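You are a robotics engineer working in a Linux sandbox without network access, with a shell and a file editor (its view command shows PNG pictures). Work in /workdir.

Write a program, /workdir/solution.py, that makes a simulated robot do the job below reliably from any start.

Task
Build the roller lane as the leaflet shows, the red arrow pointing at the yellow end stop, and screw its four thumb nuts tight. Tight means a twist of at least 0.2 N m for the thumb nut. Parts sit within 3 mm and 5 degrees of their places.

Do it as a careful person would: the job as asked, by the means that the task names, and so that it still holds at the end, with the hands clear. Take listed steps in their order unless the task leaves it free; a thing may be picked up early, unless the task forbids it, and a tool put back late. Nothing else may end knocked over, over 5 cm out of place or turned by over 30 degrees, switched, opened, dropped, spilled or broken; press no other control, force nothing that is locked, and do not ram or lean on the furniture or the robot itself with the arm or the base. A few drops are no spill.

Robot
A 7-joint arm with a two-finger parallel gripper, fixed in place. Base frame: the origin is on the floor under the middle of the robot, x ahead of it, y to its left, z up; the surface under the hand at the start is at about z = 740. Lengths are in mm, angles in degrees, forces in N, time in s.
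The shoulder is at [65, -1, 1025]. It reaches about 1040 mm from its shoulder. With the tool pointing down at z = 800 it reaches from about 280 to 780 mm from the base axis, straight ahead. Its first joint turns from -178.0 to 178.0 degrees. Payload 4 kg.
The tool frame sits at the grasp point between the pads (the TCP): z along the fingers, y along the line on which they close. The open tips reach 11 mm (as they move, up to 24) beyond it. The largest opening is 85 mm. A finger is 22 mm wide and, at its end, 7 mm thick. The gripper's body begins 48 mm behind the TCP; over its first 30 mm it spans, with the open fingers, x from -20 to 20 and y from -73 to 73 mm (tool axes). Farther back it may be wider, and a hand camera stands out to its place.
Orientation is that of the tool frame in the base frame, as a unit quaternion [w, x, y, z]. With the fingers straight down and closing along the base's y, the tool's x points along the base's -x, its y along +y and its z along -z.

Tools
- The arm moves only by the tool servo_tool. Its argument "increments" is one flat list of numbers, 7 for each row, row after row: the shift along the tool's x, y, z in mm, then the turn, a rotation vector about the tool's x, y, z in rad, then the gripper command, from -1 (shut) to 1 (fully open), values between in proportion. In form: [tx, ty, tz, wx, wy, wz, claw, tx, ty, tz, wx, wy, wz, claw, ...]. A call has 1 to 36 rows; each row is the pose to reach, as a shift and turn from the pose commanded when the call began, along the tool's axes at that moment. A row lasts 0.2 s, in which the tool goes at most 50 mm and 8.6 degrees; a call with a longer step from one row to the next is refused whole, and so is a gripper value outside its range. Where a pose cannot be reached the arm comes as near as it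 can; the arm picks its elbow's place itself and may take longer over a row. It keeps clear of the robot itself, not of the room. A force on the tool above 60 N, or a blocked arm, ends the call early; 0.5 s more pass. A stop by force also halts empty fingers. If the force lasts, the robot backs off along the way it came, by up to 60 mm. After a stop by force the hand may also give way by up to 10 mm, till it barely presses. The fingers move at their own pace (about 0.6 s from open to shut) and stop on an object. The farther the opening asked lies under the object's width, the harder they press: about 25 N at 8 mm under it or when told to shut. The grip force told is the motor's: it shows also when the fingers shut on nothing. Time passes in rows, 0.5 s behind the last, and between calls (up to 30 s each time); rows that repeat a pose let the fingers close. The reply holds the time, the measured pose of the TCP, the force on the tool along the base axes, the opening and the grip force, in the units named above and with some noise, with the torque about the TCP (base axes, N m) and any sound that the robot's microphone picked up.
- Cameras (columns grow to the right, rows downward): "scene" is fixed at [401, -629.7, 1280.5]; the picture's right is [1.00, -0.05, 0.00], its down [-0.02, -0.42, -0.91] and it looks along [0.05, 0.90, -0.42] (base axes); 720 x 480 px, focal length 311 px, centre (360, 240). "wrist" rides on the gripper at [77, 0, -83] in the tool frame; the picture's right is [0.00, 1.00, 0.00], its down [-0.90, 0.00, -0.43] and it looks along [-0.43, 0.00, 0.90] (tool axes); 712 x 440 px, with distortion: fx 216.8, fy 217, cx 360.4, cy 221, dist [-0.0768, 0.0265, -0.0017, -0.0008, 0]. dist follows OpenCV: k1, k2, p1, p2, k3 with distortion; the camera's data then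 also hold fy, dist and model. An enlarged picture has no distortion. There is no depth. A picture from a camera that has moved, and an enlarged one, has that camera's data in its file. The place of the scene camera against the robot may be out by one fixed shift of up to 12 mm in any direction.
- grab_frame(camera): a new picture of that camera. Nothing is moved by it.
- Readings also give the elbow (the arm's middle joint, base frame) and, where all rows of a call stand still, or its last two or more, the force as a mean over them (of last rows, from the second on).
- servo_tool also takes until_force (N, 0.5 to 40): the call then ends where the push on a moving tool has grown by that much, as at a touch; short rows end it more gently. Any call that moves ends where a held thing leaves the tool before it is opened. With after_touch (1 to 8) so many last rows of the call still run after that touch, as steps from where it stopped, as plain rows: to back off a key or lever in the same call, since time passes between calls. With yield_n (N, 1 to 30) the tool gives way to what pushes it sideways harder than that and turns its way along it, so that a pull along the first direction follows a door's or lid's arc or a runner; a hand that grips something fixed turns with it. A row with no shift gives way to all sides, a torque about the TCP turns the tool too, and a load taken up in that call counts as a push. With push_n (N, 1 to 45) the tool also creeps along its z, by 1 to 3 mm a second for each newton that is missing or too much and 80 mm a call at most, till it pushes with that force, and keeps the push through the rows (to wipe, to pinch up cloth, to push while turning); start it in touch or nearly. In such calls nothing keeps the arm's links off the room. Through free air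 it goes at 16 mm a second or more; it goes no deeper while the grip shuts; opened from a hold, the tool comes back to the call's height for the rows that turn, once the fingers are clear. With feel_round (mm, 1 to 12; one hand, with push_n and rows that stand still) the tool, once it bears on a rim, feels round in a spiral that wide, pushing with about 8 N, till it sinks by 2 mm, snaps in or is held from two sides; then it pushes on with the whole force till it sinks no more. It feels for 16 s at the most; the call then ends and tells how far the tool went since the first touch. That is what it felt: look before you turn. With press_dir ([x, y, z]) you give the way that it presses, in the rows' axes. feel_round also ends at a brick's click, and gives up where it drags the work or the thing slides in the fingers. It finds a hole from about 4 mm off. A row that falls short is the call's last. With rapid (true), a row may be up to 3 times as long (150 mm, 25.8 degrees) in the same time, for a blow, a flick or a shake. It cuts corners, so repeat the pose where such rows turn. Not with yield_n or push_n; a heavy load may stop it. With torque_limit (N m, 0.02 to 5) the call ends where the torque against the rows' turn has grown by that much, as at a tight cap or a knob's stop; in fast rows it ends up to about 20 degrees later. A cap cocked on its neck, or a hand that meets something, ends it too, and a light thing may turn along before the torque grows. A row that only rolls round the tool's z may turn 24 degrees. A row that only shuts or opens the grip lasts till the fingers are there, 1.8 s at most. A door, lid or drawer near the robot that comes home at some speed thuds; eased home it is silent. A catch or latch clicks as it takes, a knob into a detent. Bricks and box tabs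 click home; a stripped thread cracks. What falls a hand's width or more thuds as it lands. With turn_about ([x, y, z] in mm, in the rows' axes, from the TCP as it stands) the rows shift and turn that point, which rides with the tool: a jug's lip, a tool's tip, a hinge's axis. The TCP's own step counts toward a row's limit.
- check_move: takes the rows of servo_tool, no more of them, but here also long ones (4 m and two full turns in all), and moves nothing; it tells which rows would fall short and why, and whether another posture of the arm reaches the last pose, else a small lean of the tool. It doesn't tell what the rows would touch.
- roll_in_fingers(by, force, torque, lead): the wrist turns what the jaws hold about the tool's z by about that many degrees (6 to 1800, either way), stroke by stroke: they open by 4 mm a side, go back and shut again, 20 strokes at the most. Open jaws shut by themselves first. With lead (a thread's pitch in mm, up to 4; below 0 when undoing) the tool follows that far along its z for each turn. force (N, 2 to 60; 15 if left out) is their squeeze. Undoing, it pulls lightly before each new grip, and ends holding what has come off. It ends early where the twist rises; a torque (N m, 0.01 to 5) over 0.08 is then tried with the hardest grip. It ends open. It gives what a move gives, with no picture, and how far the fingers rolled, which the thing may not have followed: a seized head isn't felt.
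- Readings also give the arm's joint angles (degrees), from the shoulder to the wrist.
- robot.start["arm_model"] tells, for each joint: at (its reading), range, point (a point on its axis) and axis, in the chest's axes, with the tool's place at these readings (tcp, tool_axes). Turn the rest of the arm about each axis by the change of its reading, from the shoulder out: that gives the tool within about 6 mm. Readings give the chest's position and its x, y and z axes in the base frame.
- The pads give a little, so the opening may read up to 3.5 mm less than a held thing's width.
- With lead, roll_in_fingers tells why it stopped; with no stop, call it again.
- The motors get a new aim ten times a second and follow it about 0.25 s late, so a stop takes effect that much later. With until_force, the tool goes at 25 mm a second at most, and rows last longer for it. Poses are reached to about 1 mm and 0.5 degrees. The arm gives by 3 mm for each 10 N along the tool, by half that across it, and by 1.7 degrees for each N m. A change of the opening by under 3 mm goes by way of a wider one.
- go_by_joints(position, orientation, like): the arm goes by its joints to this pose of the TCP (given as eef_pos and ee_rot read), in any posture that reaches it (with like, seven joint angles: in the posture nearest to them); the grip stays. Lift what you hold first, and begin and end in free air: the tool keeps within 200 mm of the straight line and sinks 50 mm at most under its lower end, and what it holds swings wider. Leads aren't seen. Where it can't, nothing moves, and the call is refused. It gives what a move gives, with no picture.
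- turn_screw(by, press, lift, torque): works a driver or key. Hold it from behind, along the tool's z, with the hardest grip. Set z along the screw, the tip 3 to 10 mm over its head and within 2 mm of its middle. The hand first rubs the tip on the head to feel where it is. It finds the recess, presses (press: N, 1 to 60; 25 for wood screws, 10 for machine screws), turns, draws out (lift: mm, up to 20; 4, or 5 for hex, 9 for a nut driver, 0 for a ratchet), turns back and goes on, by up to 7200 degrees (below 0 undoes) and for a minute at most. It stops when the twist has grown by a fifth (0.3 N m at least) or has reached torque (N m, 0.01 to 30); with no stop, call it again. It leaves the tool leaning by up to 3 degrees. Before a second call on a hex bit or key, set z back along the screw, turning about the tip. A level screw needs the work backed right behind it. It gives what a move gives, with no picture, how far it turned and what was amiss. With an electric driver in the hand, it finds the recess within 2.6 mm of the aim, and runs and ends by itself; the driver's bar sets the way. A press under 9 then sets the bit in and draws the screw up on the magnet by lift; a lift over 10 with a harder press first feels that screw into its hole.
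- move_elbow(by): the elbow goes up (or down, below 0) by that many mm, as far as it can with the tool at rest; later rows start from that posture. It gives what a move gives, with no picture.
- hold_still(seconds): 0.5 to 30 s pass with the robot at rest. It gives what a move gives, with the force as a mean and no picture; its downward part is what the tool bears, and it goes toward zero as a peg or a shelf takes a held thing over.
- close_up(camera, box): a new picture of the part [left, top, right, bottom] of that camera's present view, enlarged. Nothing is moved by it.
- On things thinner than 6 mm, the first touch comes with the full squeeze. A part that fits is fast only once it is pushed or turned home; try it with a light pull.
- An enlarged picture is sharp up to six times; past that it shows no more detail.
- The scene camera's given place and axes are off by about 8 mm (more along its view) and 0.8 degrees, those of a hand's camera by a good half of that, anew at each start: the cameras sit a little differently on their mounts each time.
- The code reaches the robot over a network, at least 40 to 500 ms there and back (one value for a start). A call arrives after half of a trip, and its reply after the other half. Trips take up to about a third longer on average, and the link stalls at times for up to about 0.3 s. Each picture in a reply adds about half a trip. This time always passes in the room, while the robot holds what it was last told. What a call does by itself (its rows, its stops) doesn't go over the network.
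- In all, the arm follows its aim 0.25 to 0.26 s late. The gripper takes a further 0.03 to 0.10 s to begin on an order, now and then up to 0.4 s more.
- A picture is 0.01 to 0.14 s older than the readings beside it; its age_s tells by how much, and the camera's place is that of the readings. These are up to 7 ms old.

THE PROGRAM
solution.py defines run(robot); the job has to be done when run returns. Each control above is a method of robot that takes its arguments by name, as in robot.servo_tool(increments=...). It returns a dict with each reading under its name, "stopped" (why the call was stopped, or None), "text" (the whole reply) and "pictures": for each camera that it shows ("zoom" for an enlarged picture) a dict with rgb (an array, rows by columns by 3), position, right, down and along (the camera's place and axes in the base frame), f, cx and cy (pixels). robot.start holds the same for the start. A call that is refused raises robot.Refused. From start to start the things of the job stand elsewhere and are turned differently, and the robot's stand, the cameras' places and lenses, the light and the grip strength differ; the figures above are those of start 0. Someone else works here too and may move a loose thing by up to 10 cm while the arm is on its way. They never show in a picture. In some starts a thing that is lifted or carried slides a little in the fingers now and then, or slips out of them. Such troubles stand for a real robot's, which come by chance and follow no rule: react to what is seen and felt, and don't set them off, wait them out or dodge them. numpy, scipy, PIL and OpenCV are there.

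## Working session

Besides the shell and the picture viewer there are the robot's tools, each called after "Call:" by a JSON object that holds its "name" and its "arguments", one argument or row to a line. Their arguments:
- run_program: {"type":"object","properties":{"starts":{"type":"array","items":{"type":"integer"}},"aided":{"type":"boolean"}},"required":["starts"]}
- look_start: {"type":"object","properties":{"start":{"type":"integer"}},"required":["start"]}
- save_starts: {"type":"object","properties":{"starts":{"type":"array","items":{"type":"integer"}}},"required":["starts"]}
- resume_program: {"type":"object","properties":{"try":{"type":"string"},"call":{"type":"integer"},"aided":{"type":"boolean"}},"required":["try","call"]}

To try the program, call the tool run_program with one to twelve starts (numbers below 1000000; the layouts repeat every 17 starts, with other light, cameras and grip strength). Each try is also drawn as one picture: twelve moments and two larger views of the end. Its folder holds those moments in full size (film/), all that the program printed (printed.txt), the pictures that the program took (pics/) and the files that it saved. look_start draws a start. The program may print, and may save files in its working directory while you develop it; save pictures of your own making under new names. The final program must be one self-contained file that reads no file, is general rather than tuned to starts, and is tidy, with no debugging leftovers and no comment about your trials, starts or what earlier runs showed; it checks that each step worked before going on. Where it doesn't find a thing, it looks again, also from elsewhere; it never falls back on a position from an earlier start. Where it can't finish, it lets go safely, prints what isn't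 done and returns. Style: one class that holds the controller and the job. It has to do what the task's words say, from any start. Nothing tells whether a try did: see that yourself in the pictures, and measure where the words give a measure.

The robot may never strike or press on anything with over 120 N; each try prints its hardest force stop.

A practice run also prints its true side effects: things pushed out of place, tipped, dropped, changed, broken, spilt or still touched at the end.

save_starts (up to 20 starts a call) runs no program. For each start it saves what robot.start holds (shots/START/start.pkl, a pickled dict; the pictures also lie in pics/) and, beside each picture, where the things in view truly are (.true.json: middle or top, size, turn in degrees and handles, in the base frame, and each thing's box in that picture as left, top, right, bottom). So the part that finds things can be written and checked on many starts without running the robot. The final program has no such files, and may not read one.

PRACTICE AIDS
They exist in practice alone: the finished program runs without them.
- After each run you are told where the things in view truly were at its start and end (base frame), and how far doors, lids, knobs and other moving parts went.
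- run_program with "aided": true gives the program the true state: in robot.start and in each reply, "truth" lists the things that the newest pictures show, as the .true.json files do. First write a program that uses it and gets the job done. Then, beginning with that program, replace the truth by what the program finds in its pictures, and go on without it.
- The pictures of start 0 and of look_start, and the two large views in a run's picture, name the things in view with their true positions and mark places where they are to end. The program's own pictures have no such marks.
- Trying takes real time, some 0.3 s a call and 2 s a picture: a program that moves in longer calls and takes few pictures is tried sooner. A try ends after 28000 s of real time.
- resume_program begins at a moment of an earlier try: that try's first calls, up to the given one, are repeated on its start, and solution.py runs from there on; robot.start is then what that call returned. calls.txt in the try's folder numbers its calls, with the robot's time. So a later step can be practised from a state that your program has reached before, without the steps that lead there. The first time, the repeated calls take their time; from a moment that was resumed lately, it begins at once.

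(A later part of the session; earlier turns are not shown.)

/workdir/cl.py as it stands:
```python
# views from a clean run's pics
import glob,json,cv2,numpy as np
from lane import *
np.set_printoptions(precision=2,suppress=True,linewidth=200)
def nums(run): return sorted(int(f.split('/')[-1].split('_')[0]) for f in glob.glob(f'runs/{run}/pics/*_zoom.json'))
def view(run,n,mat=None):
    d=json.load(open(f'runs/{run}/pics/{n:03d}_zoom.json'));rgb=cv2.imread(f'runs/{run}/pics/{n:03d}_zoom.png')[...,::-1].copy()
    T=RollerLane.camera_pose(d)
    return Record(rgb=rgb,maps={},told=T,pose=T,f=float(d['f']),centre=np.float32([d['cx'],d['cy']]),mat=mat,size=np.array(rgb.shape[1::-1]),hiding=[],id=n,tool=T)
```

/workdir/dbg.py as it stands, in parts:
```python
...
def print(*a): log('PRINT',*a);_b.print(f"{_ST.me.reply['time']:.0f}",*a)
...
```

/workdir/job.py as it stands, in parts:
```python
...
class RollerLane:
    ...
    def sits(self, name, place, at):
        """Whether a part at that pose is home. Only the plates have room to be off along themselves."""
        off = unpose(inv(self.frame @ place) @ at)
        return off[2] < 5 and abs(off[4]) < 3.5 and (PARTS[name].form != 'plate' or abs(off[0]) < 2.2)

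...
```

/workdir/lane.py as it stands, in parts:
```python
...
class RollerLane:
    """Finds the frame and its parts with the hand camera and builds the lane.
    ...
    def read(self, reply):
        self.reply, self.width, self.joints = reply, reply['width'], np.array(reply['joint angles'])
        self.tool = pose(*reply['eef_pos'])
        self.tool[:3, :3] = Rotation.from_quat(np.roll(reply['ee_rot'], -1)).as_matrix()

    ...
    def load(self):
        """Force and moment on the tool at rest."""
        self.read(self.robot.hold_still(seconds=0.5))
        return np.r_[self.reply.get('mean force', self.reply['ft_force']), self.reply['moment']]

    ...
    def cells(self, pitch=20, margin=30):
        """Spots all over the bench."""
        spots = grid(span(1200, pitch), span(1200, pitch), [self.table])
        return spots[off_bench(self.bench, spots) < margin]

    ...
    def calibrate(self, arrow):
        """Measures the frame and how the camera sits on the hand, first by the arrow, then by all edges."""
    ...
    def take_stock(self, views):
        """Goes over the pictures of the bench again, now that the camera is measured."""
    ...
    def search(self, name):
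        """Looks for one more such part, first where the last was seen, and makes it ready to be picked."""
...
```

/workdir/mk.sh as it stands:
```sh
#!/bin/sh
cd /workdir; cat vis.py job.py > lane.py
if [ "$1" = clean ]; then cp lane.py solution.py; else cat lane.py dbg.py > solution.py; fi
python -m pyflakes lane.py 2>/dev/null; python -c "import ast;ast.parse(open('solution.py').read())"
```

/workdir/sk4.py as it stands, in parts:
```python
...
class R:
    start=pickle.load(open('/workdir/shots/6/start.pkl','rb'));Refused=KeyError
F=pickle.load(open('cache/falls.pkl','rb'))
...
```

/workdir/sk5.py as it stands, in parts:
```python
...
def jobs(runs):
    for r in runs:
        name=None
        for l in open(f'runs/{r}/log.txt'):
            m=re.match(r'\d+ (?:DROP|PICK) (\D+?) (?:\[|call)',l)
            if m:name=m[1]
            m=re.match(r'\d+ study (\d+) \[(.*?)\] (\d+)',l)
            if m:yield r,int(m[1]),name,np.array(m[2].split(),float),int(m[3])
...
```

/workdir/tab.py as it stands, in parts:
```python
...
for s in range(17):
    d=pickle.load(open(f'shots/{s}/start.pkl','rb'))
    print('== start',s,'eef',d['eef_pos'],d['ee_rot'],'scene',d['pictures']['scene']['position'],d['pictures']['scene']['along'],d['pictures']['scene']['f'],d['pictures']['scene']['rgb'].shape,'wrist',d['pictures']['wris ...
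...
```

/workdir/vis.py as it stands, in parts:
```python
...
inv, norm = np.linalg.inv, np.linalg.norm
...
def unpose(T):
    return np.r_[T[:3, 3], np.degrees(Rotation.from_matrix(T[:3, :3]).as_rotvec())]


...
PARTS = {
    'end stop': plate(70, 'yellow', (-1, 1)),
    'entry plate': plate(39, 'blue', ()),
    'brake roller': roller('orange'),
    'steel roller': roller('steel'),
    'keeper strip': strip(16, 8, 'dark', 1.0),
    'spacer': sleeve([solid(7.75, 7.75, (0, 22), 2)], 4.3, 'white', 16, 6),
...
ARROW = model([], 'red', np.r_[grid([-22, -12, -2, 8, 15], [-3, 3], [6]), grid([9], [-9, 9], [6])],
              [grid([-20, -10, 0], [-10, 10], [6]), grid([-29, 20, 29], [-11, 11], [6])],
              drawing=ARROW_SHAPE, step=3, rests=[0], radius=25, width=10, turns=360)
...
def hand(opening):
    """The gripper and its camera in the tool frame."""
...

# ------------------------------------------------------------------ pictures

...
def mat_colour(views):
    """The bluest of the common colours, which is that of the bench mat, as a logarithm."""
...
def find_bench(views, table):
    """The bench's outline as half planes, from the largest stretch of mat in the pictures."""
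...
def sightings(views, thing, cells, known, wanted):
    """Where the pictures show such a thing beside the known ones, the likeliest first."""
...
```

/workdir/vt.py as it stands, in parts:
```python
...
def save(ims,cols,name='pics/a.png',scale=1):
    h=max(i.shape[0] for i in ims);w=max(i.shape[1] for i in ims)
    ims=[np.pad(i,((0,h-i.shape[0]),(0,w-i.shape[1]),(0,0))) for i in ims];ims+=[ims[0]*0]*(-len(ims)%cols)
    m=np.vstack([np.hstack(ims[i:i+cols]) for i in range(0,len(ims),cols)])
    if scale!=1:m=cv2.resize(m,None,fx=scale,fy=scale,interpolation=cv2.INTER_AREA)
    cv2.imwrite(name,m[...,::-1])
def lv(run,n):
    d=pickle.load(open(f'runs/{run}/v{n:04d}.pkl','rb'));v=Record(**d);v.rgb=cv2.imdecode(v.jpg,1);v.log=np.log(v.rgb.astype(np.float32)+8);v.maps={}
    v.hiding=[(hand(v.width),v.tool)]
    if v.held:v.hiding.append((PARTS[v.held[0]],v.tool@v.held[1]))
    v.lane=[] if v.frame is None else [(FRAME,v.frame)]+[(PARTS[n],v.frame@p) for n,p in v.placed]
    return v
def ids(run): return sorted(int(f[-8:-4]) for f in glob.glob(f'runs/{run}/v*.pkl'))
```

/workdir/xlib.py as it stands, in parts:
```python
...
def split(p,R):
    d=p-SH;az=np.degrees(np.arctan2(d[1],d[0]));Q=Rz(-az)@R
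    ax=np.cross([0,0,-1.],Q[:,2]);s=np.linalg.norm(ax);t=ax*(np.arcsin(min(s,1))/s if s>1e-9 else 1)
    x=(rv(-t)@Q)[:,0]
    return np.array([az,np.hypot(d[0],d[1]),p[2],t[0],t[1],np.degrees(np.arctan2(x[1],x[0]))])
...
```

Call:
{"name": "save_starts", "arguments": {
  "starts": [300,301,302,303,304,305,306,307,308,309,310,311,312,313,314,315,316,317,318,319]
}}

```text
shots/300: start.pkl, pics/000_scene.true.json, pics/000_wrist.true.json
shots/301: start.pkl, pics/000_scene.true.json, pics/000_wrist.true.json
shots/302: start.pkl, pics/000_scene.true.json, pics/000_wrist.true.json
shots/303: start.pkl, pics/000_scene.true.json, pics/000_wrist.true.json
shots/304: start.pkl, pics/000_scene.true.json, pics/000_wrist.true.json
shots/305: start.pkl, pics/000_scene.true.json, pics/000_wrist.true.json
shots/306: start.pkl, pics/000_scene.true.json, pics/000_wrist.true.json
shots/307: start.pkl, pics/000_scene.true.json, pics/000_wrist.true.json
shots/308: start.pkl, pics/000_scene.true.json, pics/000_wrist.true.json
shots/309: start.pkl, pics/000_scene.true.json, pics/000_wrist.true.json
shots/310: start.pkl, pics/000_scene.true.json, pics/000_wrist.true.json
shots/311: start.pkl, pics/000_scene.true.json, pics/000_wrist.true.json
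shots/312: start.pkl, pics/000_scene.true.json, pics/000_wrist.true.json
shots/313: start.pkl, pics/000_scene.true.json, pics/000_wrist.true.json
shots/314: start.pkl, pics/000_scene.true.json, pics/000_wrist.true.json
shots/315: start.pkl, pics/000_scene.true.json, pics/000_wrist.true.json
shots/316: start.pkl, pics/000_scene.true.json, pics/000_wrist.true.json
shots/317: start.pkl, pics/000_scene.true.json, pics/000_wrist.true.json
shots/318: start.pkl, pics/000_scene.true.json, pics/000_wrist.true.json
shots/319: start.pkl, pics/000_scene.true.json, pics/000_wrist.true.json
```

Call:
{"name": "save_starts", "arguments": {
  "starts": [320,321,322,323,324,325,326,327,328,329,330,331,332,333,334,335,336,337,338,339]
}}

```text
shots/320: start.pkl, pics/000_scene.true.json, pics/000_wrist.true.json
shots/321: start.pkl, pics/000_scene.true.json, pics/000_wrist.true.json
shots/322: start.pkl, pics/000_scene.true.json, pics/000_wrist.true.json
shots/323: start.pkl, pics/000_scene.true.json, pics/000_wrist.true.json
shots/324: start.pkl, pics/000_scene.true.json, pics/000_wrist.true.json
shots/325: start.pkl, pics/000_scene.true.json, pics/000_wrist.true.json
shots/326: start.pkl, pics/000_scene.true.json, pics/000_wrist.true.json
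shots/327: start.pkl, pics/000_scene.true.json, pics/000_wrist.true.json
shots/328: start.pkl, pics/000_scene.true.json, pics/000_wrist.true.json
shots/329: start.pkl, pics/000_scene.true.json, pics/000_wrist.true.json
shots/330: start.pkl, pics/000_scene.true.json, pics/000_wrist.true.json
shots/331: start.pkl, pics/000_scene.true.json, pics/000_wrist.true.json
shots/332: start.pkl, pics/000_scene.true.json, pics/000_wrist.true.json
shots/333: start.pkl, pics/000_scene.true.json, pics/000_wrist.true.json
shots/334: start.pkl, pics/000_scene.true.json, pics/000_wrist.true.json
shots/335: start.pkl, pics/000_scene.true.json, pics/000_wrist.true.json
shots/336: start.pkl, pics/000_scene.true.json, pics/000_wrist.true.json
shots/337: start.pkl, pics/000_scene.true.json, pics/000_wrist.true.json
shots/338: start.pkl, pics/000_scene.true.json, pics/000_wrist.true.json
shots/339: start.pkl, pics/000_scene.true.json, pics/000_wrist.true.json
```

Call:
{"name": "save_starts", "arguments": {
  "starts": [340,341,342,343,344,345,346,347,348,349,350,351,352,353,354,355,356,357,358,162]
}}

```text
shots/340: start.pkl, pics/000_scene.true.json, pics/000_wrist.true.json
shots/341: start.pkl, pics/000_scene.true.json, pics/000_wrist.true.json
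shots/342: start.pkl, pics/000_scene.true.json, pics/000_wrist.true.json
shots/343: start.pkl, pics/000_scene.true.json, pics/000_wrist.true.json
shots/344: start.pkl, pics/000_scene.true.json, pics/000_wrist.true.json
shots/345: start.pkl, pics/000_scene.true.json, pics/000_wrist.true.json
shots/346: start.pkl, pics/000_scene.true.json, pics/000_wrist.true.json
shots/347: start.pkl, pics/000_scene.true.json, pics/000_wrist.true.json
shots/348: start.pkl, pics/000_scene.true.json, pics/000_wrist.true.json
shots/349: start.pkl, pics/000_scene.true.json, pics/000_wrist.true.json
shots/350: start.pkl, pics/000_scene.true.json, pics/000_wrist.true.json
shots/351: start.pkl, pics/000_scene.true.json, pics/000_wrist.true.json
shots/352: start.pkl, pics/000_scene.true.json, pics/000_wrist.true.json
shots/353: start.pkl, pics/000_scene.true.json, pics/000_wrist.true.json
shots/354: start.pkl, pics/000_scene.true.json, pics/000_wrist.true.json
shots/355: start.pkl, pics/000_scene.true.json, pics/000_wrist.true.json
shots/356: start.pkl, pics/000_scene.true.json, pics/000_wrist.true.json
shots/357: start.pkl, pics/000_scene.true.json, pics/000_wrist.true.json
shots/358: start.pkl, pics/000_scene.true.json, pics/000_wrist.true.json
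shots/162: start.pkl, pics/000_scene.true.json, pics/000_wrist.true.json
```

```bash
cd /workdir; python - <<'E'
from cl import *
import pickle,vt
R=[]
for s in [162]+list(range(300,359)):
    p=pickle.load(open(f'shots/{s}/start.pkl','rb'))['pictures']['wrist'];m=mat_colour([Record(rgb=p['rgb'])])
    R.append((s,m[0]-m[2],m[1]-(m[0]+m[2])/2,np.exp(m[1])-8,p['rgb']))
X=np.array([r[:4] for r in R])
print('162',X[0]);print('warm',X[np.argsort(X[:,1])][[0,1,2,-4,-3,-2,-1]][:,:2].round(2).tolist());print('green',X[np.argsort(X[:,2])][[0,1,-2,-1]][:,[0,2]].round(2).tolist());print('light',X[np.argsort(X[:,3])][[0,1,2,-3,-2,-1]][:,[0,3]].round().tolist())
old=[]
for d in sorted(glob.glob('runs/02[67]_*')+glob.glob('runs/01[27]_*')):
    r=d[5:];I=vt.ids(r);m=vt.lv(r,I[-1]).mat
    if m is not None:old.append((int(r[-3:]),m[0]-m[2],m[1]-(m[0]+m[2])/2,np.exp(m[1])-8))
O=np.array(old);print('earlier runs',len(O),O[:,1:].min(0),O[:,1:].max(0))
pick=list(dict.fromkeys([0,*np.argsort(X[:,1])[[0,1,-3,-2,-1]],*np.argsort(X[:,2])[[0,-1]],*np.argsort(X[:,3])[[0,1,-2,-1]]]))
ims=[]
for k in pick:
    im=R[k][4].copy();cv2.putText(im,str(R[k][0]),(5,50),0,1.6,(255,0,255),4);ims.append(im)
vt.save(ims,4,scale=.4)
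E
```

```text
162 [162.     0.03   0.02 143.55]
warm [[345.0, -0.35], [336.0, -0.32], [323.0, -0.31], [348.0, -0.1], [308.0, -0.1], [355.0, -0.08], [162.0, 0.03]]
green [[330.0, -0.03], [345.0, -0.02], [339.0, 0.04], [355.0, 0.04]]
light [[357.0, 69.0], [301.0, 71.0], [303.0, 73.0], [344.0, 129.0], [342.0, 132.0], [162.0, 144.0]]
earlier runs 46 [-1.05 -0.02 33.41] [ -0.06   0.04 140.84]
```

View /workdir/pics/a.png

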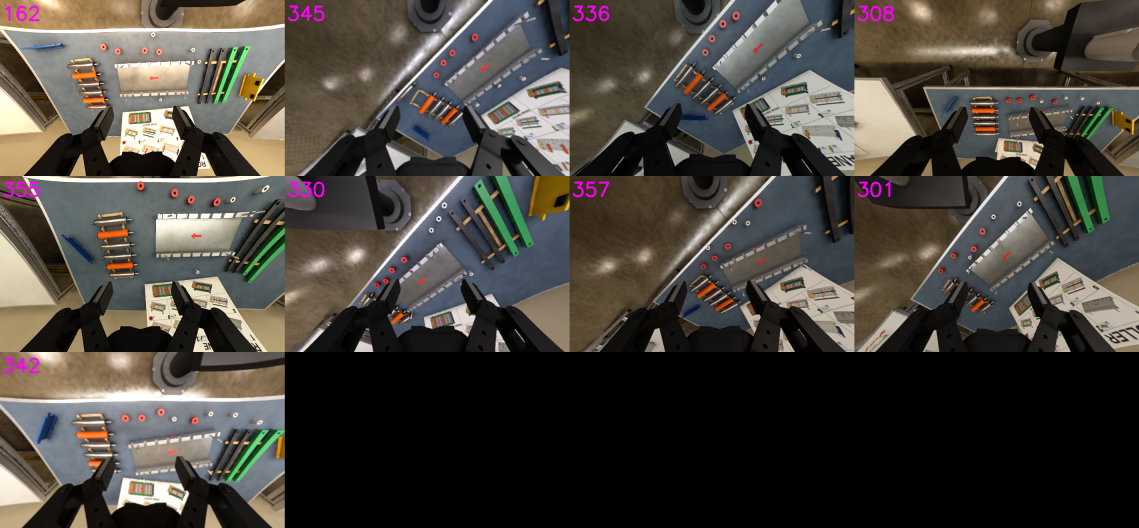

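```bash
cd /workdir; cat > reg.py <<'E'
import sys,pickle,re,ast
from cl import *
import vt
class R: start=pickle.load(open('/workdir/shots/6/start.pkl','rb'));Refused=KeyError
def clean(run,s):
    R.start=pickle.load(open(f'/workdir/shots/{s}/start.pkl','rb'));me=RollerLane(R);N=nums(run);V=[view(run,n) for n in N[:24]]
    for v in V:v.tool=v.told@inv(me.camera.mount);v.hiding=[(hand(85),v.tool)]
    for k in range(0,18,3):V[k+1].tool=V[k+2].tool=V[k].tool
    S=V[:18];me.mat=mat_colour(S)
    for v in V:v.mat=me.mat
    me.bench=find_bench(S[::3],740);me.frame_views=lambda *a:V[18:]
    print(me.calibrate(sightings(S,ARROW,me.cells(),[],1)[0].at),unpose(me.frame));me.take_stock(S)
    print(unpose(me.leaflet),{n:[a[:2,3].round().tolist() for a in me.loose[n]] for n in('spacer','steel roller','keeper strip')},[len(x) for x in me.loose.values()])
def dev(r):
    me=RollerLane(R);I=vt.ids(r);k=[i for i in range(1,len(I)-1) if I[i]-I[i-1]>=2 and I[i+1]-I[i]>=2][0]
    V=[vt.lv(r,n) for n in I[:k]];L=vt.lv(r,I[k+6]);me.camera.fix,me.camera.shift,me.frame,me.table,me.mat=L.fix,L.shift,L.frame,L.table,L.mat
    for v in V:v.mat=L.mat
    me.bench=find_bench(V[::3],740);me.take_stock(V)
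    line=[l for l in open(f'runs/{r}/log.txt') if ' parts ' in l][0];old=ast.literal_eval(line[line.index('{'):]);d=[]
    for n in PARTS:
        new=[a[:2,3] for a in me.loose[n]];o=old.get(n[:3],[])
        d+=[f'-{n}{p}' for p in o if all(norm(q-p)>12 for q in new)]+[f'+{n}{q.round()}' for q in new if all(norm(q-p)>12 for p in o)]
    print(r,round(float(np.exp(L.mat[1]))),sum(map(len,me.loose.values())),'leaflet %.0f'%norm((me.leaflet-L.leaflet)[:2,3]),d,flush=True)
for a in sys.argv[1:]:
    clean('030_start162',162) if a=='162' else dev(a)
E
L=$(ls -d runs/027_* runs/026_* | sed 's/runs.//'); (timeout 540 python reg.py 162 $(echo "$L" | sed -n '1~2p') > r1.txt 2>&1 &  timeout 540 python reg.py $(echo "$L" | sed -n '2~2p') > r2.txt 2>&1; wait); cat r1.txt r2.txt | cut -c1-420
```

```text
True [ 481.92 -150.6   741.06    0.      0.    -87.82]
[ 687.86 -124.64  741.06    0.      0.    -84.61] {'spacer': [[343.0, 22.0], [396.0, 64.0], [285.0, -162.0], [607.0, -108.0]], 'steel roller': [[559.0, -495.0], [509.0, -499.0], [409.0, -506.0], [658.0, -488.0]], 'keeper strip': [[488.0, 174.0], [491.0, 126.0]]} [1, 1, 2, 4, 2, 4, 2, 4]
026_start136 93 20 leaflet 0 []
026_start138 86 20 leaflet 0 []
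Traceback (most recent call last):
  File "/workdir/reg.py", line 25, in <module>
    clean('030_start162',162) if a=='162' else dev(a)
                                               ~~~^^^
  File "/workdir/reg.py", line 18, in dev
    me.bench=find_bench(V[::3],740);me.take_stock(V)
                                    ~~~~~~~~~~~~~^^^
  File "/workdir/lane.py", line 1116, in take_stock
    self.find_leaflet(views, self.frame)
    ~~~~~~~~~~~~~~~~~^^^^^^^^^^^^^^^^^^^
  File "/workdir/lane.py", line 1017, in find_leaflet
    behind = frame @ pose(about_z=180 * (frame[:2, 1] @ frame[:2, 3] < 0))
                                         ~~~~~^^^^^^^
TypeError: 'NoneType' object is not subscriptable
026_start137 95 20 leaflet 0 []
026_start139 96 20 leaflet 0 []
026_start141 94 20 leaflet 0 []
026_start143 92 20 leaflet 0 []
026_start145 80 20 leaflet 0 []
027_start151 103 20 leaflet 0 []
027_start153 109 20 leaflet 0 []
027_start155 95 20 leaflet 0 []
027_start157 101 20 leaflet 0 []
027_start159 89 20 leaflet 0 ['-steel roller[1011, -74]', '+steel roller[780. 261.]']
027_start161 100 20 leaflet 2 []
```

```bash
cd /workdir; python - <<'E'
import glob,re,numpy as np,collections
D=collections.defaultdict(list)
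for f in sorted(glob.glob('runs/02[67]_start*/log.txt')):
    name=None;L=open(f).read().split('\n')
    for i,l in enumerate(L):
        m=re.search(r'PICK (\w+ \w+|spacer) ',l)
        if m:name=m[1].replace(' call','')
        m=re.search(r' seen .*TRUE-off \[(.*?)\]',l)
        if m:
            t=[float(x) for x in m[1].split()];o=re.search(r' off \[(.*?)\]',L[i+1])
            D[name].append((round(float(np.linalg.norm(t)),1),f[14:17],t,o and o[1].split()[0]))
for n,v in D.items():print(n,len(v),sorted(v,reverse=True)[:4 if 'plate' in n or 'stop' in n else 2])
E
```

```text
end stop 22 [(2.8, '140', [2.8, 0.0, 0.4], '2.'), (1.9, '155', [1.8, 0.2, 0.5], '1.8'), (1.8, '160', [1.7, -0.7, 0.1], '0.6'), (1.8, '144', [1.8, 0.2, 0.3], '1.2')]
entry plate 22 [(2.3, '142', [2.1, -0.6, -0.6], '0.9'), (2.2, '144', [1.9, 1.1, -0.2], '1.4'), (2.2, '140', [2.0, 1.0, -0.1], '1.5'), (1.9, '138', [1.9, 0.4, -0.1], '1.7')]
brake roller 44 [(2.8, '157', [2.8, -0.2, 0.3], None), (2.4, '142', [2.2, -1.0, -0.1], None)]
steel roller 87 [(3.1, '152', [3.0, 0.1, 0.6], None), (2.8, '160', [2.8, -0.1, 0.1], None)]
keeper strip 42 [(1.7, '157', [1.4, -0.9, 0.3], None), (1.4, '142', [1.3, 0.6, -0.1], None)]
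spacer 83 [(1.4, '157', [0.5, -1.3, 0.3], None), (1.4, '136', [1.3, 0.1, 0.5], None)]
guide rail 20 [(1.3, '160', [-0.8, 1.0, 0.1], None), (1.2, '138', [0.5, 1.0, 0.4], None)]
```

```bash
cd /workdir; python - <<'E'
import glob,re,numpy as np
X=[]
for f in sorted(glob.glob('runs/01[27]_start*/log.txt')+glob.glob('runs/02[67]_start*/log.txt')):
    name=None;seq=[]
    for l in open(f):
        m=re.search(r'PICK (\w+)',l)
        if m:
            if len(seq)>1:print(f[5:17],name,seq)
            name=m[1];seq=[]
        o=re.search(r'^\d+ off \[(.*?)\]',l)
        if o and name in('end','entry'):seq.append(float(o[1].split()[0]));X.append(abs(seq[-1]))
X=np.array(X);print(len(X),[(t,int((X>=t).sum())) for t in(1.5,1.8,2.0,2.2)])
E
```

```text
012_start102 entry [3.8, -0.2]
012_start106 end [2.7, 2.1]
017_start135 entry [2.5, -0.7]
89 [(1.5, 19), (1.8, 10), (2.0, 6), (2.2, 3)]
```

```bash
cd /workdir; sed -i "s/or abs(off\[0\]) < 2.2)/or abs(off[0]) < 1.9)/" job.py; ./mk.sh clean; python lint.py; python -c "import solution"; cp solution.py final_v8.py; cp job.py job_v8.py; cp vis.py vis_v8.py; diff final_v7.py final_v8.py
```

```text
[]
423c423
<     """How well each pixel fits the colour, from 0 to 1; the mat gives the white balance."""
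---
>     """How well each pixel fits the colour, from 0 to 1. The mat gives the white balance; glare has no tint."""
426c426,427
<         a, b = r - light - 0.13, b - light + 0.14
---
>         tinted = ramp(np.minimum.reduce(cv2.split(view.rgb)).astype(np.float32), 240, 200)
>         a, b = tinted * (r - light - 0.13), tinted * (b - light + 0.14)
1505c1506
<         return off[2] < 5 and abs(off[4]) < 3.5 and (PARTS[name].form != 'plate' or abs(off[0]) < 2.2)
---
>         return off[2] < 5 and abs(off[4]) < 3.5 and (PARTS[name].form != 'plate' or abs(off[0]) < 1.9)
```

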